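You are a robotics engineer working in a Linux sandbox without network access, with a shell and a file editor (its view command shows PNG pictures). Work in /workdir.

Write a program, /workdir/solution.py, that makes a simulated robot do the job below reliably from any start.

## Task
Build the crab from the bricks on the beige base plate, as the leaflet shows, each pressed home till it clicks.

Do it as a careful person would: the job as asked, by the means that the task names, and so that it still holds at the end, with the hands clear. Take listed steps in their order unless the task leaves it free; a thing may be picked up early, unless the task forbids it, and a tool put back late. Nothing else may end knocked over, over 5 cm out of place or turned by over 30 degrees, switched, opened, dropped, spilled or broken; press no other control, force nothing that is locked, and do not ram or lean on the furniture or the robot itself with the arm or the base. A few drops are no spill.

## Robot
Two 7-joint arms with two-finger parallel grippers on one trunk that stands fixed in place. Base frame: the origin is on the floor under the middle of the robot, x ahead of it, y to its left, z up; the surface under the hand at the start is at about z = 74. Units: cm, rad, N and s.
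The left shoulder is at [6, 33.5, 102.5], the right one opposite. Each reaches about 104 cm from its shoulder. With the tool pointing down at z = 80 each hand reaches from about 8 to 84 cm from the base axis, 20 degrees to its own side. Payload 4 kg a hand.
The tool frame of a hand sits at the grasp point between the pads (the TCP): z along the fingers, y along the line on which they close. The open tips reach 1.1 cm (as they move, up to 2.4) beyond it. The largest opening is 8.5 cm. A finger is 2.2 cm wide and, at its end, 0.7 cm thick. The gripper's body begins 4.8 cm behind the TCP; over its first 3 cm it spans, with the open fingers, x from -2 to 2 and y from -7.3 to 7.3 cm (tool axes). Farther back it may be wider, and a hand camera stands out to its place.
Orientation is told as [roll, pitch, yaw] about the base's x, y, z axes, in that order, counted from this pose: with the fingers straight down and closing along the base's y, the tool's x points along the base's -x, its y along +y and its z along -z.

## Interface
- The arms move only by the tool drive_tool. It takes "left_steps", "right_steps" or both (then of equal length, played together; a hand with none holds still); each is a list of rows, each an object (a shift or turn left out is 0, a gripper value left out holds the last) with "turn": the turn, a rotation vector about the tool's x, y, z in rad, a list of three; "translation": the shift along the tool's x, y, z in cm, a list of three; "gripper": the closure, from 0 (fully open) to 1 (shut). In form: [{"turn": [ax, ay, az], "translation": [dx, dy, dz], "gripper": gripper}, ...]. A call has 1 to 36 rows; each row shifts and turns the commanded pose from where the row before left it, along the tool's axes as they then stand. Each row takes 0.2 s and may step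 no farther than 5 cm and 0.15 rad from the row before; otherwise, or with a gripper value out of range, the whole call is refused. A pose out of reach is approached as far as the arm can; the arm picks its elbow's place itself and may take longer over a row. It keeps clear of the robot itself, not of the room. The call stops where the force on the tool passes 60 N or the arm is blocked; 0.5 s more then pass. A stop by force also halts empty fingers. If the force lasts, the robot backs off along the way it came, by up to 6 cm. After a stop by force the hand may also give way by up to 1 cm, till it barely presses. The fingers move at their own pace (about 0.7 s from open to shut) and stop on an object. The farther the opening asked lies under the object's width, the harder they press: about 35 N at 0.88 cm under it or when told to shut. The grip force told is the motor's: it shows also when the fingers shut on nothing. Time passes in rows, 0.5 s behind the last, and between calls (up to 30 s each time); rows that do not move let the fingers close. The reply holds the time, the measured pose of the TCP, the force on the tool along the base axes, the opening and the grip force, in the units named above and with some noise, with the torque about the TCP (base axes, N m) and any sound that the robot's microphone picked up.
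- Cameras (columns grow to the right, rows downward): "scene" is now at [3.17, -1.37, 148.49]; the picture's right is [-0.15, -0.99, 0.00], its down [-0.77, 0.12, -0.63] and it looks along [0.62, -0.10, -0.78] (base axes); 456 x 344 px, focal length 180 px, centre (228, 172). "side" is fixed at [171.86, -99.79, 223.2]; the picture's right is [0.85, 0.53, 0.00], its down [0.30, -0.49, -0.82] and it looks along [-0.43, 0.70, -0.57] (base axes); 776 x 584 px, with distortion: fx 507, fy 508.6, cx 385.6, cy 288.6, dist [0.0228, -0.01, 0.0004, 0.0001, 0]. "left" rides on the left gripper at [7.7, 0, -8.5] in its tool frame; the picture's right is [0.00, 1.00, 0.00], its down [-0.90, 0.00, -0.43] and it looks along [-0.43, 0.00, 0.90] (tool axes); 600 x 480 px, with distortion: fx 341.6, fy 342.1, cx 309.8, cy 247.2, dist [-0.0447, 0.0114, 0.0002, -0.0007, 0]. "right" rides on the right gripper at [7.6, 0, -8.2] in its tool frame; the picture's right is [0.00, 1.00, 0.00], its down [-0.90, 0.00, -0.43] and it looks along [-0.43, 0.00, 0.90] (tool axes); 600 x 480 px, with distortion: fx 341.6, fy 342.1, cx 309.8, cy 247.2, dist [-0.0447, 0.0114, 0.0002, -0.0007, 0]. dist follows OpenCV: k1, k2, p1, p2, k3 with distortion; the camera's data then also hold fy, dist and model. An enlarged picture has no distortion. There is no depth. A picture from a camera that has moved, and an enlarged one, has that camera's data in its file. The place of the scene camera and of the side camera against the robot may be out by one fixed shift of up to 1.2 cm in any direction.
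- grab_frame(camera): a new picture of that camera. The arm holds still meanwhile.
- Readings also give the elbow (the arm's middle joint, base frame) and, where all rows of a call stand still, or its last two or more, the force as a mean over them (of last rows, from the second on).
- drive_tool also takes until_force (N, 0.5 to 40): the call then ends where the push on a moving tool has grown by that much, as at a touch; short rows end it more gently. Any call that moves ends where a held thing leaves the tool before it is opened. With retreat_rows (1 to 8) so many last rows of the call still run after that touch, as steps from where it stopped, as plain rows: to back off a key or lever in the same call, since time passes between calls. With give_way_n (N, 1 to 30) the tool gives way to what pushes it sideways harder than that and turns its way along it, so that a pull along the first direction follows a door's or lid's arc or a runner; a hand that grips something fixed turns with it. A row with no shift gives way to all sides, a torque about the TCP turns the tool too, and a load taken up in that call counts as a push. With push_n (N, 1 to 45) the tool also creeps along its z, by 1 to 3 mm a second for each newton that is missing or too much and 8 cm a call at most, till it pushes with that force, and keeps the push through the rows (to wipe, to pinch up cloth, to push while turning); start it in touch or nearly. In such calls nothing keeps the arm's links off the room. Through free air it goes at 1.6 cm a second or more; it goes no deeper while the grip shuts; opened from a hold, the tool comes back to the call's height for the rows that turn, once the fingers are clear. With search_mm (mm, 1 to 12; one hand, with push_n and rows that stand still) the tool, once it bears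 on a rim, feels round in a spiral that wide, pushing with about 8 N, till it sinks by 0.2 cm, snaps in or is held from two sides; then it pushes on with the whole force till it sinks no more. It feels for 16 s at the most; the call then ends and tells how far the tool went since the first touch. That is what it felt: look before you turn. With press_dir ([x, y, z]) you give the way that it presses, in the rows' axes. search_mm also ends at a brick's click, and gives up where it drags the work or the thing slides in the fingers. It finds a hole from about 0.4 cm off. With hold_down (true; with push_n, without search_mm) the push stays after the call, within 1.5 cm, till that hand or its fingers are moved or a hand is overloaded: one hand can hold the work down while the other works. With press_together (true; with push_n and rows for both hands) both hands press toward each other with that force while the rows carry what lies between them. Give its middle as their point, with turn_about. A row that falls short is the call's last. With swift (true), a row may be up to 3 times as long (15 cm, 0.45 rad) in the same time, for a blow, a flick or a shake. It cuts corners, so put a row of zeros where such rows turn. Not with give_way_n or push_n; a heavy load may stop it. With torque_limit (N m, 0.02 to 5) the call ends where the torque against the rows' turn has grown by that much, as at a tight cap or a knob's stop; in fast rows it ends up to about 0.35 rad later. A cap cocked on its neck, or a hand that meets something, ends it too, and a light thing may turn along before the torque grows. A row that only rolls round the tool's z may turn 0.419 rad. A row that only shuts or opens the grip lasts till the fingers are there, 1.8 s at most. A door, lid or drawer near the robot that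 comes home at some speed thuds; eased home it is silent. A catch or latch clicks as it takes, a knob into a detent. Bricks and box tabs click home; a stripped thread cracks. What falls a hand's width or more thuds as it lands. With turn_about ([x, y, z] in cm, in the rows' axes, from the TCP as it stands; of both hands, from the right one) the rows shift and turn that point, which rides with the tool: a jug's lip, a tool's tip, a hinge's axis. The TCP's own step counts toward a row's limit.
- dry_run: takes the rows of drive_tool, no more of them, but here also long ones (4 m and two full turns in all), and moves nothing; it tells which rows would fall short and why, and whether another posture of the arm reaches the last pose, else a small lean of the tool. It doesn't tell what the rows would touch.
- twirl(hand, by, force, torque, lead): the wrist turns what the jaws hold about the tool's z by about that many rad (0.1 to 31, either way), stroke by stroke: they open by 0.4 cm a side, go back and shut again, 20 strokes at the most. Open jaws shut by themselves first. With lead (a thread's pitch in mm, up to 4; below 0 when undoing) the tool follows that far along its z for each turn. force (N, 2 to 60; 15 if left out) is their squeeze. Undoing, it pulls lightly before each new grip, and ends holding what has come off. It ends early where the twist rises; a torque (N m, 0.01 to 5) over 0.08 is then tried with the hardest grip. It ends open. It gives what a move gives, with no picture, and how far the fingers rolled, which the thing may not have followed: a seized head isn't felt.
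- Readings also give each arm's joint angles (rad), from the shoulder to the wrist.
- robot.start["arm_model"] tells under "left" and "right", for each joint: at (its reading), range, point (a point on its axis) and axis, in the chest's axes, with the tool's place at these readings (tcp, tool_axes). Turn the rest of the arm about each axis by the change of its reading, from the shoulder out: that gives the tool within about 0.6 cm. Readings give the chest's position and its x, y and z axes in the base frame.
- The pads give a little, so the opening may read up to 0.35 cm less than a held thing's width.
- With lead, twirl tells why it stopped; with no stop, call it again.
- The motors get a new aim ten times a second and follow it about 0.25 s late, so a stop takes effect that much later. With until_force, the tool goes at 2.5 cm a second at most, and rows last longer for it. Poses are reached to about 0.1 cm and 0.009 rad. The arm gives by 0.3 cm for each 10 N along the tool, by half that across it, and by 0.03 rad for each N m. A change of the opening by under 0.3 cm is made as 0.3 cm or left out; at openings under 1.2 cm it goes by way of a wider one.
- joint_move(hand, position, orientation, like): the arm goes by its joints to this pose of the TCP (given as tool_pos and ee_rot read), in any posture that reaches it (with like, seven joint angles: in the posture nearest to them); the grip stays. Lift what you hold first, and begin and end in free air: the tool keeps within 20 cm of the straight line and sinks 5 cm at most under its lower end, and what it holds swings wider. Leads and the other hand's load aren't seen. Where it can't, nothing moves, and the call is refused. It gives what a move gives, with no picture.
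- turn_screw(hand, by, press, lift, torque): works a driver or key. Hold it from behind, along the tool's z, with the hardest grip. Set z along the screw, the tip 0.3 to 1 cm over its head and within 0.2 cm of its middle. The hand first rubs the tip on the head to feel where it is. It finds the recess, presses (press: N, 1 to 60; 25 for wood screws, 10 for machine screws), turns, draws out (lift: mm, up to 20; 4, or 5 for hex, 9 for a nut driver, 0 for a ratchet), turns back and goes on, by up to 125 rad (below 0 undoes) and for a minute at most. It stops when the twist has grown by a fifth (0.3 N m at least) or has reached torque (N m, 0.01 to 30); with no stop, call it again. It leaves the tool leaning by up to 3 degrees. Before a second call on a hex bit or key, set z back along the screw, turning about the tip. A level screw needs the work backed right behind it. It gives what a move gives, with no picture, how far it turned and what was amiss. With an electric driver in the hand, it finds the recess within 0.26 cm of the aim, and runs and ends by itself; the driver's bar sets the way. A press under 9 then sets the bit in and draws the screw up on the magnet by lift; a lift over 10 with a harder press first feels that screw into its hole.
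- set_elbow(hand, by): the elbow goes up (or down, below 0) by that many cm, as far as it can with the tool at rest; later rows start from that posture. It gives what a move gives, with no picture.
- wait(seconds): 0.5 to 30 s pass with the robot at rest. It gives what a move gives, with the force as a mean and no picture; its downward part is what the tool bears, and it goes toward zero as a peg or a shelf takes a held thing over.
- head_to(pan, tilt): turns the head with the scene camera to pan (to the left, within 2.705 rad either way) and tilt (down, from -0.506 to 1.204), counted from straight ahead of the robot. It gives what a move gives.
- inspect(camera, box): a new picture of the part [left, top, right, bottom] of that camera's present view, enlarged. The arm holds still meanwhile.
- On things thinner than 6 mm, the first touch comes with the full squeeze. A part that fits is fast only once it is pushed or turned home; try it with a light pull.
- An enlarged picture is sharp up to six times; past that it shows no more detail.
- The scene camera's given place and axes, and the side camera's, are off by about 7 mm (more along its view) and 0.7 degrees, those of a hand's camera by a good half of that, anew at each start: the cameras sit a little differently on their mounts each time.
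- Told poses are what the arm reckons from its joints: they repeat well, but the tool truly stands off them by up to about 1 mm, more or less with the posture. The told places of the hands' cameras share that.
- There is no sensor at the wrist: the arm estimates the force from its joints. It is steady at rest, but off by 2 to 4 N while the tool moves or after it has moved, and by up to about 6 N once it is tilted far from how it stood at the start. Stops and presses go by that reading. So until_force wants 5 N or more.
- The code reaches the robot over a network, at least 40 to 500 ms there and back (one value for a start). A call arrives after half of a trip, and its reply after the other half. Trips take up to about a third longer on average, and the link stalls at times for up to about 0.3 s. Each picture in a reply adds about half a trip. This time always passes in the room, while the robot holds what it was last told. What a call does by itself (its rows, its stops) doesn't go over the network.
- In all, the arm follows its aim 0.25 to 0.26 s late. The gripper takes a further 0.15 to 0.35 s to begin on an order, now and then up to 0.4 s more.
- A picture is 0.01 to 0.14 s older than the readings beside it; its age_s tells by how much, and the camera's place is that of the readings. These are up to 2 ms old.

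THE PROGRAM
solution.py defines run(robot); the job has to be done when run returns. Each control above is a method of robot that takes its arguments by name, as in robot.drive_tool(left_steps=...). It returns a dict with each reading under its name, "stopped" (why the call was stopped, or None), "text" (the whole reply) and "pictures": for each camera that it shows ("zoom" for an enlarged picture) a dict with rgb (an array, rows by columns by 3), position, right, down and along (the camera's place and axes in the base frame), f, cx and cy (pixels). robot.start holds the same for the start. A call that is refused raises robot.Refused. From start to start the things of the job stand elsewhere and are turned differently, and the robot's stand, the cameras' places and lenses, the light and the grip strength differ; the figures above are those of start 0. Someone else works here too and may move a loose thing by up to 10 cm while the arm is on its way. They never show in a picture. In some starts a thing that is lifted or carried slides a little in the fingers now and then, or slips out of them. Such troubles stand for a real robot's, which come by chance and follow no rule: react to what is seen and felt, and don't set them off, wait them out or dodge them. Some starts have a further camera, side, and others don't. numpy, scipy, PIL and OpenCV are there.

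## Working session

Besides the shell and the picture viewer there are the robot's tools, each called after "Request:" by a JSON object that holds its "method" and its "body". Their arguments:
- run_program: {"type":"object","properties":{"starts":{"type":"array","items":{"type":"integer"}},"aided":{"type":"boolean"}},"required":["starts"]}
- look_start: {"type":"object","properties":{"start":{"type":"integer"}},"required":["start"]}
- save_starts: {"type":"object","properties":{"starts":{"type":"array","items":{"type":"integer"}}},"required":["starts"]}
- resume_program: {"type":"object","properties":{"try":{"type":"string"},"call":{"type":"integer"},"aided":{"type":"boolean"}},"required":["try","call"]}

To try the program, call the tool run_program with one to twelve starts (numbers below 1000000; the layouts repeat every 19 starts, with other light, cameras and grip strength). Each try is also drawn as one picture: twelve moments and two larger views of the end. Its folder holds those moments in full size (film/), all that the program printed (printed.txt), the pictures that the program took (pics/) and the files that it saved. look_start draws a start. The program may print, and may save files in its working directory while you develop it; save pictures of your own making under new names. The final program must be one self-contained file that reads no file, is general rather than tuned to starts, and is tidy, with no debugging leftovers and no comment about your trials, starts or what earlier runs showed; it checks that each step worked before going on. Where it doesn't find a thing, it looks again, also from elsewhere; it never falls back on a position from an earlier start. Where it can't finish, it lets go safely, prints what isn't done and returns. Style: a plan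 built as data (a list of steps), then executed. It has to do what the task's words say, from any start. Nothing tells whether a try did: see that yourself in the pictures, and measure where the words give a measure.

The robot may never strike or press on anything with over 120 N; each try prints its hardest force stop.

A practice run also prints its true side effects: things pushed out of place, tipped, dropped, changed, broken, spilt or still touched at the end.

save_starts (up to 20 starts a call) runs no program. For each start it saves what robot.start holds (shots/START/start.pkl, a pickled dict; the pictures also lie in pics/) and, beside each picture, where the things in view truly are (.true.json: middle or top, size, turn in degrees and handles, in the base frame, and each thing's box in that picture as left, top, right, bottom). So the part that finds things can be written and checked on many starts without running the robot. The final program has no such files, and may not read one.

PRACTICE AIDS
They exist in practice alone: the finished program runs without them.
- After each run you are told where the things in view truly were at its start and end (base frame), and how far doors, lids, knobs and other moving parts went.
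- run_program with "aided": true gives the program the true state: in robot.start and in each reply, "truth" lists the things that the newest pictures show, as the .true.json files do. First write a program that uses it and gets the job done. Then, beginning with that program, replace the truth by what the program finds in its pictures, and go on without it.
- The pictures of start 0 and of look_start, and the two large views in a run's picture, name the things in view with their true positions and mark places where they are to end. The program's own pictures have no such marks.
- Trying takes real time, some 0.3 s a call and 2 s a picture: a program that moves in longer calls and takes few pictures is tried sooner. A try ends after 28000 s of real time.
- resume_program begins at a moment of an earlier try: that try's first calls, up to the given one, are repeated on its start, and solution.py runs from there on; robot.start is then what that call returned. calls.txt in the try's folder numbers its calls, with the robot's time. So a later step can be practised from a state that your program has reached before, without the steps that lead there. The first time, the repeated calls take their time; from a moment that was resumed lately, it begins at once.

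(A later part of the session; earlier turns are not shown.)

```bash
cd /workdir && ls && wc -l src/* && ls runs | tail -20
```

```text
dev
pics
runs
shots
solution.py
src
start0
   209 src/1_model.py
   461 src/2_vision.py
   190 src/3_hand.py
   179 src/4_scene.py
   139 src/5_grips.py
   711 src/6_job.py
  1889 total
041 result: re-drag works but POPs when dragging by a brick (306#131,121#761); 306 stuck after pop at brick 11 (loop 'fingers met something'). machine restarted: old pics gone
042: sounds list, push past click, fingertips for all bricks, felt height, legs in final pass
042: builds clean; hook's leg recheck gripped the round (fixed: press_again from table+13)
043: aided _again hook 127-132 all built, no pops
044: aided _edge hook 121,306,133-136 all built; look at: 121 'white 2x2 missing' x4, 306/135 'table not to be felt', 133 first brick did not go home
041_start306
041_start310
042_start122
042_start123
042_start124
042_start125
042_start126
042_start306
043_start127
043_start128
043_start129
043_start130
043_start131
043_start132
044_start121
044_start133
044_start134
044_start135
044_start136
044_start306
```

```bash
cd /workdir && cat src/1_model* src/2_vision*
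```

```text
"""Builds the brick crab on the beige base plate, step by step as the leaflet shows.

The hand cameras find the bricks by colour and measure them by fitting their edges. The arm
nearer to the plate builds; the other one fetches the bricks that the first cannot reach.
Lengths are in cm, angles in rad, forces in N; a pose is a 4 x 4 matrix in the base frame.
"""
import contextlib
import itertools
import re
from collections import namedtuple

import cv2
import numpy as np
from scipy.optimize import least_squares
from scipy.spatial import ConvexHull
from scipy.spatial.transform import Rotation

# ------------------------------------------------------------------ geometry

UP = np.array([0.0, 0.0, 1.0])


def pose(position=(0, 0, 0), rotation=np.eye(3)):
    T = np.eye(4)
    T[:3, :3], T[:3, 3] = rotation, position
    return T


def turn(vector):
    return Rotation.from_rotvec(vector).as_matrix()


def turn_vector(rotation):
    return Rotation.from_matrix(rotation).as_rotvec()


def flat(x, y, z, yaw):
    return pose((x, y, z), turn((0, 0, yaw)))


def yaw_of(T):
    return np.arctan2(T[1, 0], T[0, 0])


def tilt_of(T):
    return np.arccos(np.clip(T[2, 2], -1, 1))


def wrap(angle, period=2 * np.pi):
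    return (angle + period / 2) % period - period / 2


def apply(T, points):
    return np.asarray(points) @ T[:3, :3].T + T[:3, 3]


def shifted(T, vector):
    return pose(T[:3, 3] + vector, T[:3, :3])


def at_height(T, z):
    return shifted(T, (z - T[2, 3]) * UP)


def nudged(T, step):
    """T after a shift step[:3] and a turn step[3:] about its own origin, along the base axes."""
    return pose(T[:3, 3] + step[:3], turn(step[3:]) @ T[:3, :3])


def step_between(A, B):
    return np.r_[B[:3, 3] - A[:3, 3], turn_vector(B[:3, :3] @ A[:3, :3].T)]


def apart(A, B):
    return np.linalg.norm(A[:2, 3] - B[:2, 3])


# ------------------------------------------------------------------ the bricks

PITCH, BRICK_H, PLATE_H, TOE_H, PLAY = 1.6, 1.92, 0.64, 0.64, 0.02
STUD_H, STUD_R, BORE_R, TUBE_R, WALL = 0.42, 0.465, 0.29, 0.66, 0.31
OTHER, TABLE, RED, ORANGE, BEIGE, WHITE, BLACK, UNSEEN = range(8)


class Shape:
    """A convex body with hollow studs on top and tubes below, its origin in the middle of its underside."""

    def __init__(self, corners, studs, tubes=()):
        self.corners = np.array(corners, float)
        self.size = self.corners.max(axis=0) + STUD_H * UP
        self.radius = np.linalg.norm(self.corners[:, :2], axis=1).max()
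        self.studs = np.array([(x, y, self.size[2]) for x, y in studs])
        ring = np.array([(np.cos(a), np.sin(a), 0) for a in np.arange(16) * np.pi / 8])
        self.outer = np.vstack([self.corners] + [stud + STUD_R * ring[::2] for stud in self.studs])
        self.outer = self.outer[ConvexHull(self.outer).vertices]
        self.hull = hull = ConvexHull(self.corners)
        self.planes = np.unique(hull.equations.round(6), axis=0)
        # Samples along all edges: point, direction, and the normals of the two faces that meet.
        samples = []
        for i, face in enumerate(hull.simplices):
            for k, j in enumerate(hull.neighbors[i]):
                normals = hull.equations[[i, j], :3]
                if i < j and normals[0] @ normals[1] < 0.9999:
                    a, b = self.corners[np.delete(face, k)]
                    length = np.linalg.norm(b - a)
                    count = max(1, int(length / 0.15))
                    samples += [(a + (b - a) * (n + 0.5) / count, (b - a) / length, *normals) for n in range(count)]
        self.body_samples = len(samples)
        samples += [(point - WALL * (a + b + UP), tangent, -UP, -(a + b + UP)) for point, tangent, a, b in samples[::2]
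                    if point[2] < 0.01 and abs(point @ tangent) < self.size @ abs(tangent) - WALL]
        circles = [(stud, UP, STUD_R, BORE_R) for stud in self.studs]
        circles += [((x, y, 0), -UP, TUBE_R, STUD_R) for x, y in tubes]
        samples += [(centre + radius * out, np.cross(UP, out), face, side * out)
                    for centre, face, *radii in circles for radius, side in zip(radii, (1, -1)) for out in ring]
        self.points, self.tangents, self.face1, self.face2 = np.array(samples).transpose(1, 0, 2)

    def skin(self, random, count):
        """Points strewn over the body's faces, with their normals and the area that each stands for."""
        triangles = self.corners[self.hull.simplices]
        areas = np.linalg.norm(np.cross(*(triangles[:, 1:] - triangles[:, :1]).transpose(1, 0, 2)), axis=1) / 2
        faces = np.searchsorted(np.cumsum(areas), (np.arange(count) + 0.5) / count * areas.sum())
        points = (random.dirichlet((1, 1, 1), count)[..., None] * triangles[faces]).sum(axis=1)
        return points, self.hull.equations[faces, :3], np.full(count, areas.sum() / count)


def block(nx, ny, height=BRICK_H, sloped=False):
    """A brick of nx by ny studs; a sloped one falls toward +x and keeps one row of studs."""
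    hx, hy = nx * PITCH / 2 - PLAY, ny * PITCH / 2 - PLAY
    top = [(PITCH - nx * PITCH / 2, height), (hx, TOE_H)] if sloped else [(hx, height)]
    side = [(-hx, 0), (-hx, height), *top, (hx, 0)]
    studs = [((i - (nx - 1) / 2) * PITCH, (j - (ny - 1) / 2) * PITCH)
             for i in range(1 if sloped else nx) for j in range(ny)]
    tubes = [((i - nx / 2) * PITCH, (j - ny / 2) * PITCH)
             for i in range(1, nx) for j in range(1, ny) if height == BRICK_H]
    return Shape([(x, y, z) for x, z in side for y in (-hy, hy)], studs, tubes)


def cylinder():
    """A round brick, less what its rounded rims take off its contour."""
    r, angles = PITCH / 2 - 2 * PLAY, np.arange(64) * np.pi / 32
    return Shape([(r * np.cos(a), r * np.sin(a), z) for a in angles for z in (2 * PLAY, BRICK_H)], [(0, 0)])


# period: the least turn about z after which the brick looks the same; hold: where along x it is gripped.
Kind = namedtuple('Kind', 'name colour shape period hold')
PLATE = Kind('beige base plate', BEIGE, block(12, 10, PLATE_H), np.pi, 0)
HAND_OVER = Kind('place for handing over', TABLE, block(6, 6), np.pi, 0)
WHITE_2X4 = Kind('white 2x4 brick', WHITE, block(4, 2), np.pi, 0)
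WHITE_2X2 = Kind('white 2x2 brick', WHITE, block(2, 2), np.pi / 2, 0)
ORANGE_2X4 = Kind('orange 2x4 brick', ORANGE, block(4, 2), np.pi, 0)
ORANGE_SLOPE = Kind('orange 2x2 sloped brick', ORANGE, block(2, 2, sloped=True), 2 * np.pi, -0.3)
RED_2X4 = Kind('red 2x4 brick', RED, block(4, 2), np.pi, 0)
RED_2X6 = Kind('red 2x6 brick', RED, block(6, 2), np.pi, 0)
RED_LONG_SLOPE = Kind('red 2x3 sloped brick', RED, block(3, 2, sloped=True), 2 * np.pi, -0.6)
RED_WIDE_SLOPE = Kind('red 2x4 sloped brick', RED, block(2, 4, sloped=True), 2 * np.pi, -0.25)
BLACK_ROUND = Kind('black round brick', BLACK, cylinder(), np.pi / 6, 0)
KINDS = [WHITE_2X4, WHITE_2X2, ORANGE_2X4, ORANGE_SLOPE, RED_2X4, RED_2X6, RED_LONG_SLOPE, RED_WIDE_SLOPE, BLACK_ROUND]

# ------------------------------------------------------------------ the plan

# Columns count from the left and rows from the front of the leaflet's view from above. facing is
# the way a brick's x points. A brick that goes right beside a neighbour is held by its studs.
Step = namedtuple('Step', 'number kind columns rows layer facing by_studs', defaults=[False])
RIGHT, BACK, LEFT, FRONT = 0, np.pi / 2, np.pi, -np.pi / 2
PLAN = [
    Step(2, WHITE_2X4, (4, 7), (8, 9), 0, RIGHT),
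    Step(2, WHITE_2X4, (4, 7), (4, 5), 0, RIGHT),
    Step(3, RED_LONG_SLOPE, (1, 3), (8, 9), 0, LEFT),
    Step(3, RED_LONG_SLOPE, (1, 3), (4, 5), 0, LEFT),
    Step(4, RED_LONG_SLOPE, (8, 10), (8, 9), 0, RIGHT),
    Step(4, RED_LONG_SLOPE, (8, 10), (4, 5), 0, RIGHT),
    Step(5, ORANGE_2X4, (2, 3), (0, 3), 0, BACK),
    Step(5, ORANGE_2X4, (8, 9), (0, 3), 0, BACK),
    Step(6, ORANGE_SLOPE, (2, 3), (0, 1), 1, FRONT),
    Step(6, ORANGE_SLOPE, (8, 9), (0, 1), 1, FRONT),
    Step(7, RED_2X6, (5, 6), (4, 9), 1, BACK),
    Step(8, RED_2X6, (3, 4), (4, 9), 1, BACK, by_studs=True),
    Step(8, RED_2X6, (7, 8), (4, 9), 1, BACK, by_studs=True),
    Step(9, RED_2X4, (5, 6), (6, 9), 2, BACK),
    Step(10, RED_WIDE_SLOPE, (3, 4), (6, 9), 2, LEFT),
    Step(10, RED_WIDE_SLOPE, (7, 8), (6, 9), 2, RIGHT),
    Step(11, WHITE_2X2, (3, 4), (4, 5), 2, BACK),
    Step(11, WHITE_2X2, (7, 8), (4, 5), 2, BACK),
    Step(12, BLACK_ROUND, (4, 4), (4, 4), 3, BACK),
    Step(12, BLACK_ROUND, (7, 7), (4, 4), 3, BACK),
]


def seat_of(step):
    """The pose of a step's brick on the plate."""
    return flat((np.mean(step.columns) - 5.5) * PITCH, (np.mean(step.rows) - 4.5) * PITCH,
                PLATE_H + step.layer * BRICK_H, step.facing)


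def studs_apart(step, other):
    """By how many columns, and by how many rows, two bricks are apart; under 1 where they overlap."""
    return [max(a[0] - b[1], b[0] - a[1]) for a, b in ((step.columns, other.columns), (step.rows, other.rows))]


def open_side(step, built):
    """The way (plate axes) that leads off the bricks which the step's brick will touch sideways."""
    way = np.zeros(3)
    for other in (s for s in built if s.layer == step.layer):
        gaps = studs_apart(step, other)
        for axis in (0, 1):
            if gaps[axis] == 1 and gaps[1 - axis] < 1:
                way[axis] = np.sign((seat_of(step) - seat_of(other))[axis, 3])
    return way


# ------------------------------------------------------------------ seeing

# How well each pixel label (in the order OTHER ... UNSEEN) suits a thing of a given colour.
SUITS = {RED: (0.3, -1.5, 1, 0, -0.5, 0, -0.3, 0),
         ORANGE: (0.3, -1.5, 0, 1, 0.7, 0, -0.5, 0),
         BEIGE: (0.3, -1.5, 0, 0.3, 1, 0.6, 0, 0),
         WHITE: (0.5, -1, 0, -0.3, 0.3, 1, -0.3, 0),
         BLACK: (0.5, -0.3, -0.5, -0.5, -0.5, -0.2, 1, 0)}
# The least outline, support and suitability at which a brick of a given colour counts as seen.
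SEEN_AT = {RED: (0.47, 0.47, 0.3), ORANGE: (0.47, 0.47, 0.3), WHITE: (0.47, 0.43, 0.3), BLACK: (0.57, 0.5, 0.12)}
TABLE_HEIGHT = 74.0   # about; each hand feels for it
AREA_LOW, AREA_SIZE = np.array([35.0, -75.0]), np.array([80.0, 140.0])
Thing = namedtuple('Thing', 'kind pose')


def label(smooth):
    """Sorts the pixels by colour, with the turquoise table top as the measure of light."""
    hue, sat, val = cv2.split(cv2.cvtColor(smooth, cv2.COLOR_RGB2HSV))
    hue = (hue + 60) % 360 - 60
    teal = (abs(hue - 180) < 35) & (sat > 0.15) & (val > 60)
    table_sat, table_val = (np.median(sat[teal]), np.median(val[teal])) if teal.sum() > 500 else (0.35, 170)
    labels = np.full(hue.shape, OTHER, np.uint8)
    labels[(sat < 0.25) & (val > 0.55 * table_val)] = WHITE
    labels[(abs(hue - 180) < 32) & (sat > 0.55 * table_sat)] = TABLE
    labels[(hue > 26) & (hue < 100) & (sat > np.clip(0.53 - 0.01 * hue, 0.15, 0.25))] = BEIGE
    labels[(hue > 12) & (hue < 45) & (sat > np.clip(0.03 * hue - 0.55, 0.25, 0.5))] = ORANGE
    labels[(hue <= 12) & (sat > 0.2)] = RED
    labels[(val < 0.33 * table_val) & ((sat * val < 0.1 * table_val) | (labels == TABLE))] = BLACK
    return labels


def filled(points, shape):
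    """A mask of the convex hull of these (column, row) points."""
    mask = np.zeros(shape, np.uint8)
    hull = cv2.convexHull(np.clip(points, -1e4, 1e4).astype(np.float32))
    cv2.fillConvexPoly(mask, np.rint(hull * 16).astype(np.int32), 1, shift=4)
    return mask > 0


def grown(mask, by):
    return cv2.dilate(mask.astype(np.uint8), np.ones((2 * by + 1, 2 * by + 1))) > 0


def opened(mask, size):
    return cv2.morphologyEx(mask.astype(np.uint8), cv2.MORPH_OPEN, np.ones((size, size))) > 0


def distances_to(mask):
    return np.minimum(cv2.distanceTransform((~mask).astype(np.uint8), cv2.DIST_L2, 5), 1000)


class View:
    """A picture without distortion from a hand camera."""

    def __init__(self, picture, mount, correction, hand_hulls):
        axes = np.array([picture['right'], picture['down'], picture['along']]).T
        self.told = pose(picture['position'], Rotation.from_matrix(axes).as_matrix())
        self.correct(correction)
        self.tool = self.told @ np.linalg.inv(mount)
        self.f, self.centre = picture['f'], np.array([picture['cx'], picture['cy']])
        self.smooth = cv2.GaussianBlur(picture['rgb'].astype(np.float32), (0, 0), 0.8)
        self.labels = label(self.smooth)
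        self.covered = np.any([self.mask(apply(self.tool, hull)) for hull in hand_hulls], axis=0)
        self.labels[self.covered] = UNSEEN

    def correct(self, correction):
        self.camera = self.told @ correction
        self.eye, self.calibrated = self.camera[:3, 3], (correction != np.eye(4)).any()

    def project(self, points, camera=None):
        camera = self.camera if camera is None else camera
        local = (np.asarray(points) - camera[:3, 3]) @ camera[:3, :3]
        depth = np.maximum(local[..., 2], 0.1)
        return local[..., :2] / depth[..., None] * self.f + self.centre, depth

    def mask(self, points):
        return filled(self.project(points)[0], self.smooth.shape[:2])

    def silhouette(self, thing):
        return self.mask(apply(thing.pose, thing.kind.shape.outer))

    def shows(self, points):
        """Which of these points lie in the picture and clear of the hand."""
        uv, _ = self.project(points)
        inside = (uv > 3).all(axis=1) & (uv < np.array(self.covered.shape[::-1]) - 4).all(axis=1)
        inside[inside] = ~self.covered[uv[inside, 1].astype(int), uv[inside, 0].astype(int)]
        return inside


class Chart:
    """A view's labels laid out on a level plane."""

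    def __init__(self, view, z, low, size, cell, labels=None):
        self.view, self.z, self.low, self.cell = view, z, np.array(low), cell
        rows, columns = np.mgrid[:int(size[1] / cell), :int(size[0] / cell)]
        uv, _ = view.project(np.dstack([low[0] + columns * cell, low[1] + rows * cell, np.full(rows.shape, z)]))
        self.labels = cv2.remap(view.labels if labels is None else labels, np.clip(uv, -9, 9999).astype(np.float32),
                                None, cv2.INTER_NEAREST, borderValue=UNSEEN)

    def cells(self, thing):
        """Where the lines of sight through a thing's corners meet the chart."""
        points, eye = apply(thing.pose, thing.kind.shape.outer), self.view.eye
        spots = eye[:2] + (points[:, :2] - eye[:2]) * ((eye[2] - self.z) / (eye[2] - points[:, 2]))[:, None]
        return (spots - self.low) / self.cell

    def placings(self, parts, guesses):
        """Slides each guessed pose to where the parts' colours suit best; the best come first."""
        scores = {kind.colour: np.array(SUITS[kind.colour], np.float32)[self.labels] for kind, _ in parts}
        found = []
        for T in guesses:
            outlines = [self.cells(thing) for thing in placed(parts, T)]
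            corner = np.floor(np.vstack(outlines).min(axis=0))
            stamp = np.zeros(np.ceil(np.vstack(outlines).max(axis=0) - corner)[::-1].astype(int) + 1, np.uint8)
            for (kind, _), outline in zip(parts, outlines):
< truncated lines 325-413 >
... The mean weight of the body's edges, that of all edges, and the sum of all weights above what grain gives.
Fit = namedtuple('Fit', 'pose outline support evidence')
SLIDE_AND_SPIN = np.eye(6)[[0, 1, 5]]


def fit(views, parts, T, leeway, reach=0.0, twist=0.0, blockers=(), ways=SLIDE_AND_SPIN):
    """Lays the parts' edges on those of the views, starting from T.

    It first tries shifts up to reach along the first two ways and turns up to twist about the third.
    leeway tells how far T may be off along and about its own axes.
    """
    start, axes = T, np.kron(np.eye(2), T[:3, :3])
    stiffness = axes @ np.diag(np.maximum(leeway, 1e-4) ** -2.0) @ axes.T
    if reach:
        sweep = twist * max(kind.shape.radius for kind, _ in parts)
        edges = Edges(views[0], parts, T, blockers, 1.5 * reach + sweep)
        if edges.count >= 20:
            shifts = np.linspace(-reach, reach, 2 * int(reach / 0.06) + 1)
            turns = np.linspace(-twist, twist, 2 * int(sweep / 0.08) + 1) if sweep > 0.08 else [0]
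            T = nudged(T, edges.best_of(np.stack(np.meshgrid(shifts, shifts, turns), axis=-1).reshape(-1, 3) @ ways))
    for width in (0.1, 0.07, 0.05, 0.04, 0.04, 0.04):
        sets = [Edges(view, parts, T, blockers, 2.5 * width) for view in views]
        sets = [(edges.jacobian, edges.body, *edges.match(width)) for edges in sets if edges.count >= 20]
        if not sets:
            return Fit(T, 0.0, 0.0, 0.0)
        jacobian, body, offset, weight = (np.concatenate(column) for column in zip(*sets))
        weighted = jacobian.T * weight / 4
        pull = weighted @ offset - stiffness @ step_between(start, T)
        T = nudged(T, np.linalg.solve(weighted @ jacobian + stiffness, pull))
    return Fit(T, weight[body].sum() / max(body.sum(), 20), weight.mean(), (weight - 0.4).sum())


def level(sideways, height, tilt, yaw):
    """The leeway of a thing that stands level."""
    return sideways, sideways, height, tilt, tilt, yaw


def suitability(view, things):
    """How well the colours within the things' silhouettes suit them (1 at best), and the share unseen."""
    expected = np.zeros(view.labels.shape, np.uint8)
    for thing in things:
        expected[view.silhouette(thing)] = thing.kind.colour
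    seen = (expected > 0) & (view.labels != UNSEEN)
    score = sum(np.array(SUITS[colour])[view.labels[seen & (expected == colour)]].sum() for colour in SUITS)
    corners = np.vstack([apply(thing.pose, thing.kind.shape.outer) for thing in things])
    return score / max(seen.sum(), 1), 1 - view.shows(corners).mean()


def find_work(view, parts, z, near=None, blockers=(), twist=0.6):
    """The pose of the plate with what is built on it, sought about the pose near; None if it is not in view."""
    labels = view.labels.copy()
    for thing in blockers:
        labels[grown(view.silhouette(thing), 3)] = UNSEEN
    if near is None:
        chart = Chart(view, z + PLATE_H, AREA_LOW, AREA_SIZE, 0.3, labels)
        near, yaws = flat(*view.tool[:2, 3], z, 0), np.arange(-np.pi, 0, 0.04)
    else:
        chart = Chart(view, z + PLATE_H, near[:2, 3] - 27, (54, 54), 0.25, labels)
        yaws = yaw_of(near) + np.arange(-twist, twist + 0.01, 0.04)
    guesses = chart.placings(parts, [flat(*near[:2, 3], z, yaw) for yaw in yaws])
    if not guesses:
        return None
    guess = chart.placings(parts, [guesses[0] @ flat(0, 0, 0, yaw) for yaw in np.linspace(-0.04, 0.04, 5)])[0]
    if suitability(view, placed(parts, guess))[0] < 0.3:
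        return None
    # A camera that sits nearer or farther than told shows the plate at another size.
    results, sight = [], view.eye - guess[:3, 3]
    for lift in (0,) if view.calibrated else (0, -0.5, 0.5, -1, 1, -1.5, 1.5):
        result = Fit(shifted(guess, lift * sight / sight[2]), 0, 0, 0)
        for reach in (0.6, 0.2):
            result = fit([view], parts, result.pose, level(1, 0.3, 0.01, 0.05), reach, reach / 20, blockers)
        results.append(result)
        if result.support > 0.65:
            break
    T, outline, _, evidence = max(results, key=lambda result: result.evidence)
    return T if outline > 0.45 and evidence > 30 and suitability(view, placed(parts, T))[0] > 0.4 else None


def find_bricks(view, z, known=()):
    """The upright bricks that lie on the table in full view, leaving out the known things."""
    labels = view.labels.copy()
    for thing in known:
        labels[grown(view.silhouette(thing), 2) & (labels != UNSEEN)] = OTHER
    labels[(labels == BEIGE) & grown(opened(labels == ORANGE, 3), 8)] = ORANGE      # paled by glare
    cell, found = 0.125, []
    whole = Chart(view, z + 1, AREA_LOW, AREA_SIZE, cell, labels)
    for colour in (RED, ORANGE, WHITE, BLACK):
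        count, index, stats, _ = cv2.connectedComponentsWithStats(opened(whole.labels == colour, 3).astype(np.uint8))
        for i in range(1, count):
            x, y, w, h, area = stats[i]
            if (0.6 if colour == BLACK else 3) < area * cell ** 2 < 200:
                x0, y0 = max(x - 30, 0), max(y - 30, 0)
                blob = index[y0:y + h + 30, x0:x + w + 30] == i
                low, size = AREA_LOW + cell * np.array([x0, y0]), cell * np.array(blob.shape[::-1])
                chart = Chart(view, z + 1, low, size, cell, labels)
                for brick in explain_blob(chart, blob, colour, z):
                    if all(apart(brick.pose, other.pose) > 1.4 for other in found):
                        found.append(brick)
    return found


def explain_blob(chart, blob, colour, z):
    """Takes bricks off a patch of colour, the best supported first, till none is left."""
    view, bricks = chart.view, []
    around = grown(blob, 4)
    if (chart.labels[around & ~blob] == TABLE).mean() < 0.2:
        return bricks
    chart.labels[~grown(blob, 8) & (chart.labels == colour)] = TABLE
    while blob.sum() * chart.cell ** 2 > (0.6 if colour == BLACK else 6 if bricks else 3):
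        middle = chart.low + np.argwhere(blob).mean(axis=0)[::-1] * chart.cell
        trials = []
        for kind in (k for k in KINDS if k.colour == colour):
            spins = kind is not BLACK_ROUND
            yaws = np.linspace(0, kind.period, max(1, int(kind.period * kind.shape.radius / 0.45)), endpoint=False)
            tried = []
            for T in chart.placings(alone(kind), [flat(*middle, z, yaw) for yaw in yaws]):
                if len(tried) < 4 and all(abs(wrap(yaw_of(T) - yaw, kind.period)) > 0.9 for yaw in tried):
                    tried.append(yaw_of(T))
                    result = fit([view], alone(kind), T, level(1, 0.1, 0.005, 0.3 * spins), 0.4, 0.15 * spins, bricks)
                    trials.append((result, Thing(kind, result.pose)))
        if not trials:
            break
        result, brick = max(trials, key=lambda trial: trial[0].evidence)
        suits, unseen = suitability(view, [brick])
        if unseen > 0.05 or np.less((result.outline, result.support, suits), SEEN_AT[colour]).any():
            break
        bricks.append(brick)
        taken = filled(chart.cells(brick), blob.shape)
        chart.labels[taken] = UNSEEN
        rest = opened(blob & ~grown(taken, 2), 5)
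        if rest.sum() >= blob.sum():
            break
        blob = rest
    return bricks


def heights(things, low, cell, count, z):
    """A square map of the height at which something laid on the things would rest."""
    ys, xs = np.mgrid[:count, :count] * cell
    ground = np.full(xs.shape, z, np.float32)
    for kind, T in things:
        local = apply(np.linalg.inv(T), np.dstack([xs + low[0], ys + low[1], np.full(xs.shape, T[2, 3])]))
        roofs = kind.shape.planes[kind.shape.planes[:, 2] > 0.1]
        top = (-(local[..., :2] @ roofs[:, :2].T + roofs[:, 3]) / roofs[:, 2]).min(axis=2)
        top += STUD_H * (top > kind.shape.size[2] - STUD_H - 0.01)
        under = (abs(local[..., :2]) < kind.shape.size[:2] - 0.2).all(axis=2)
        ground = np.where(under, np.maximum(ground, T[2, 3] + top), ground)
    return ground


def unexplained(view, colour, known):
    """A score for each pixel: above 0 where it has the colour, though no known or large thing accounts for it."""
    score, unknown = np.array(SUITS[colour], np.float32)[view.labels], view.labels != TABLE
    for thing in known:
        inside = grown(view.silhouette(thing), 1)
        suits = np.array(SUITS[thing.kind.colour], np.float32)[view.labels]
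        score[inside & (suits >= score)] = -0.5 if thing.kind is PLATE else 0 if thing.kind.colour == colour else -0.3
        unknown &= ~inside
    radius = 3.2 * view.f / (view.eye[2] - TABLE_HEIGHT)
    large = distances_to(distances_to(~unknown) > radius) < radius + 3
    return np.where(large & (score > -0.3), np.float32(-0.3), score)


class StraySearch:
    """Trial poses of a brick, each let down on the known things, climb toward the best match with some views."""

    CELL, COUNT = 0.15, 240

    def __init__(self, views, kind, near, known, z):
        self.views, self.shape, self.near, self.random = views, kind.shape, near[:2], np.random.default_rng(0)
        self.low = self.near - self.CELL * self.COUNT / 2
        self.ground = heights(known, self.low, self.CELL, self.COUNT, z)
        body = self.shape.body_samples
        self.rim = np.r_[:body:max(1, body // 90), body:len(self.shape.points):8]
        self.skin, self.normals, self.areas = self.shape.skin(self.random, 90)
        self.pictures = [self.layers(view, kind, known) for view in views]

    @staticmethod
    def layers(view, kind, known):
        """For each pixel: how well its colour suits the brick, and the strength and heading of its edge."""
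        gx, gy = (cv2.Sobel(view.smooth, cv2.CV_32F, *order) / 8 for order in ((1, 0), (0, 1)))
        tensor = np.dstack([(gx * gx).sum(axis=2), (gx * gy).sum(axis=2), (gy * gy).sum(axis=2)])
        tensor /= (tensor[..., 0] + tensor[..., 2] + 60)[..., None]
        layers = np.dstack([unexplained(view, kind.colour, known), tensor * ~view.covered[..., None]])
        return np.pad(cv2.GaussianBlur(layers, (0, 0), 1.2), ((1, 1), (1, 1), (0, 0)))

    def judge(self, xy, rotations):
        """The middles of the trial bricks once let down, and their merits."""
        def turned(vectors):
            return vectors.astype(np.float32) @ rotations.transpose(0, 2, 1).astype(np.float32)

        def read(view, picture, points):
            uv = np.clip(np.rint(view.project(points)[0]).astype(int) + 1, 0, np.array(picture.shape[1::-1]) - 1)
            return picture[uv[..., 1], uv[..., 0]]

        shape, rim, middle = self.shape, self.rim, self.shape.size * UP / 2
        edge, faces = turned(shape.points[rim] - middle), turned(self.normals)
        cells = np.clip(np.rint((edge[..., :2] + (xy - self.low)[:, None]) / self.CELL).astype(int), 0, self.COUNT - 1)
        centres = np.c_[xy, (self.ground[cells[..., 1], cells[..., 0]] - edge[..., 2]).max(axis=1)]
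        edge, surface = edge + centres[:, None], turned(self.skin - middle) + centres[:, None]
        merit = 0
        for view, picture in zip(self.views, self.pictures):
            sight = (view.eye - centres) / np.linalg.norm(view.eye - centres, axis=1)[:, None]
            facing = np.maximum(faces @ sight[..., None], 0)[..., 0]
            merit += (facing * read(view, picture, surface)[..., 0]) @ self.areas
            local = (sight[:, None] @ rotations)[:, 0]
            front1, front2 = local @ shape.face1[rim].T > 0, local @ shape.face2[rim].T > 0
            shown = front1 | (front2 & (rim < shape.body_samples))
            along = view.project(edge + 0.01 * turned(shape.tangents[rim]))[0] - view.project(edge)[0]
            tx, ty = np.moveaxis(along / (np.linalg.norm(along, axis=2)[..., None] + 1e-9), 2, 0)
            _, gxx, gxy, gyy = np.moveaxis(read(view, picture, edge), 2, 0)
            across = ty * ty * gxx - 2 * tx * ty * gxy + tx * tx * gyy
            merit += (shown * (across - 0.15)).mean(axis=1) * self.areas.sum() * 0.6
        return centres, merit

    def judge_all(self, xy, turns):
        results = [self.judge(xy[i:i + 1500], turns[i:i + 1500].as_matrix()) for i in range(0, len(xy), 1500)]
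        return (np.concatenate(column) for column in zip(*results))

    def best_poses(self, trials=24000, brood=6000):
        """Poses about the brick's middle, the best first."""
        random = self.random
        on_faces = [Rotation.align_vectors([-UP], [plane[:3]])[0] for plane in self.shape.planes]
        lying = Rotation.concatenate(on_faces + [Rotation.identity()] * 3)
        leans = Rotation.from_rotvec(random.normal(0, 0.4, (trials, 3)) * (random.random((trials, 1)) < 0.4))
        headings = Rotation.from_rotvec(random.uniform(-np.pi, np.pi, (trials, 1)) * UP)
        turns = leans * headings * lying[random.integers(len(lying), size=trials)]
        centres, merit = self.judge_all(self.near + random.normal(0, 4, (trials, 2)), turns)
        for spread, keep in zip(np.geomspace(0.7, 0.08, 14), np.geomspace(600, 60, 14).astype(int)):
            parents = np.repeat(np.argsort(-merit)[:keep], brood // keep)
            jolts = random.normal(0, spread, (len(parents), 5)) * (random.random((len(parents), 5)) < 0.6)
            jolts[::brood // keep] = 0
            turns = Rotation.from_rotvec(jolts[:, 2:] / (self.shape.radius + 0.5)) * turns[parents]
            centres, merit = self.judge_all(centres[parents, :2] + jolts[:, :2], turns)
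            winners = merit.reshape(keep, -1).argmax(axis=1) + np.arange(keep) * (brood // keep)
            centres, merit, turns = centres[winners], merit[winners], turns[winners]
        return [pose(centres[i], turns[i].as_matrix()) for i in np.argsort(-merit)]


def find_stray(views, kind, near, known, z):
    """A brick that rests in any attitude near a place; None if nothing there looks like it."""
    starts = []
    for T in StraySearch(views, kind, near, known, z).best_poses():
        if len(starts) < 6 and all(np.linalg.norm(step_between(T, other)) > 0.5 for other in starts):
            starts.append(T)
    flips = [pose(rotation=turn(vector)) @ pose(-kind.shape.size * UP / 2) for vector in (0 * UP, *np.pi * np.eye(3))]
    leeway = (0.5, 0.5, 0.5, 0.15, 0.15, 0.15 * (kind is not BLACK_ROUND))
    result = max((fit(views, alone(kind), T @ flip, leeway, blockers=known) for T in starts for flip in flips),
                 key=lambda result: result.evidence)
    return Thing(kind, result.pose) if is_real(views, kind, result, known) else None


def is_real(views, kind, result, known):
    """A stray brick shows its colour where none is expected or, amid bricks of that colour, very clear edges."""
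    covers = [view.silhouette(Thing(kind, result.pose)) & ~view.covered for view in views]
    scores = np.concatenate([unexplained(view, kind.colour, known)[cover] for view, cover in zip(views, covers)])
    odd = scores.sum() / max(len(scores), 1)
    return result.outline > 0.48 and (odd > 0.25 or odd > -0.05 and result.support > 0.55)
```

```bash
cd /workdir && sed -n 110,210p src/2_vision.py
```

```text
        found = []
        for T in guesses:
            outlines = [self.cells(thing) for thing in placed(parts, T)]
            corner = np.floor(np.vstack(outlines).min(axis=0))
            stamp = np.zeros(np.ceil(np.vstack(outlines).max(axis=0) - corner)[::-1].astype(int) + 1, np.uint8)
            for (kind, _), outline in zip(parts, outlines):
                stamp[filled(outline - corner, stamp.shape)] = kind.colour
            if np.all(np.less_equal(stamp.shape, self.labels.shape)):
                total = sum(cv2.matchTemplate(score, (stamp == colour).astype(np.float32), cv2.TM_CCORR)
                            for colour, score in scores.items())
                _, value, _, at = cv2.minMaxLoc(total)
                found.append((value, shifted(T, np.r_[(at - corner) * self.cell, 0])))
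        return [T for _, T in sorted(found, key=lambda item: -item[0])]


def alone(kind):
    return [Thing(kind, np.eye(4))]


def placed(parts, T):
    return [Thing(kind, T @ place) for kind, place in parts]


def hidden(eye, points, thing):
    """Which points the thing's body hides from the eye."""
    inverse, planes = np.linalg.inv(thing.pose), thing.kind.shape.planes
    start = apply(inverse, eye)
    height = planes[:, :3] @ start + planes[:, 3] + 0.02
    rate = (apply(inverse, points) - start) @ planes[:, :3].T
    crossing = -height / np.where(rate == 0, 1e-9, rate)
    enter = np.where(rate < 0, crossing, 0).max(axis=1)
    leave = np.where(rate >= 0, crossing, 1).min(axis=1)
    return enter < np.minimum(leave, 1)


class Edges:
    """The edges that a view should show of parts at the pose T, and the picture's gradients across them."""

    def __init__(self, view, parts, T, blockers, reach):
        things, samples = placed(parts, T), []
        for kind, W in things:
            shape = kind.shape
            sight = apply(np.linalg.inv(W), view.eye) - shape.points
            front1, front2 = (sight * shape.face1).sum(axis=1) > 0, (sight * shape.face2).sum(axis=1) > 0
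            sharp = (shape.face1 * shape.face2).sum(axis=1) < 0.95
            keep = np.flatnonzero((front1 != front2) | (front1 & front2 & sharp))
            # Of a black body only the contour is sure to show.
            body = (keep < shape.body_samples) & ((front1 != front2)[keep] | (kind.colour != BLACK))
            samples.append((apply(W, shape.points[keep]), shape.tangents[keep] @ W[:3, :3].T, body))
        points, tangents, body = (np.concatenate(column) for column in zip(*samples))
        keep = view.shows(points)
        for thing in [*things, *blockers]:
            keep[keep] = ~hidden(view.eye, points[keep], thing)
        self.points, self.body, self.count = points[keep], body[keep], keep.sum()
        if self.count < 20:
            return
        self.uv, depth = view.project(self.points)
        along = view.project(self.points + 0.01 * tangents[keep])[0] - self.uv
        normals = along[:, ::-1] * (1, -1) / np.maximum(np.linalg.norm(along, axis=1), 1e-9)[:, None]
        self.scale = view.f / depth
        slant = (normals * (self.uv - view.centre)).sum(axis=1) / view.f
        push = (np.c_[normals, -slant] * self.scale[:, None]) @ view.camera[:3, :3].T
        self.jacobian = np.c_[push, np.cross(self.points - T[:3, 3], push)]
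        self.half = int(2 * (reach * self.scale.max() + 3))
        offsets = np.arange(-self.half - 1, self.half + 2) / 2
        grid = (self.uv[:, None] + offsets[:, None] * normals[:, None]).astype(np.float32)
        profile = cv2.remap(view.smooth, grid, None, cv2.INTER_CUBIC, borderMode=cv2.BORDER_REPLICATE)
        self.gradient = np.linalg.norm(profile[:, 2:] - profile[:, :-2], axis=2)

    def best_of(self, steps):
        """The pose step that lays the most samples on strong edges; outline and studs count alike."""
        strength = (self.gradient / (self.gradient + 12)).astype(np.float32)
        strength = cv2.GaussianBlur(strength, (0, 1), max(0.1 * np.median(self.scale), 1))
        rows = np.r_[np.flatnonzero(self.body)[::1 + self.body.sum() // 400],
                     np.flatnonzero(~self.body)[::1 + 2 * (self.count // 1500)]]
        weights = np.where(self.body[rows], 1 / max(self.body[rows].sum(), 50), 1 / max((~self.body[rows]).sum(), 50))
        merits = []
        for chunk in np.array_split(steps, 1 + len(steps) // 1000):
            columns = np.rint(2 * chunk @ self.jacobian[rows].T).astype(int) + self.half
            merits.append(strength[rows, np.clip(columns, 0, 2 * self.half)] @ weights)
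        return steps[np.concatenate(merits).argmax()]

    def match(self, width):
        """For each sample: how many pixels off the nearest strong edge lies, and a weight from 0 to 1."""
        g = self.gradient
        offsets = np.arange(-self.half + 1, self.half) / 2
        peak = (g[:, 1:-1] >= g[:, :-2]) & (g[:, 1:-1] > g[:, 2:])
        spread = np.maximum(width * self.scale, 0.8)[:, None]
        merit = peak * g[:, 1:-1] / (g[:, 1:-1] + 8) * np.exp(-0.5 * (offsets / spread) ** 2)
        rows, best = np.arange(self.count), merit.argmax(axis=1)
        a, b, c = g[rows, best], g[rows, best + 1], g[rows, best + 2]
        return offsets[best] + 0.25 * np.clip((c - a) / np.maximum(2 * b - a - c, 1e-6), -1, 1), merit[rows, best]


# The mean weight of the body's edges, that of all edges, and the sum of all weights above what grain gives.
Fit = namedtuple('Fit', 'pose outline support evidence')
SLIDE_AND_SPIN = np.eye(6)[[0, 1, 5]]


def fit(views, parts, T, leeway, reach=0.0, twist=0.0, blockers=(), ways=SLIDE_AND_SPIN):
    """Lays the parts' edges on those of the views, starting from T.
```

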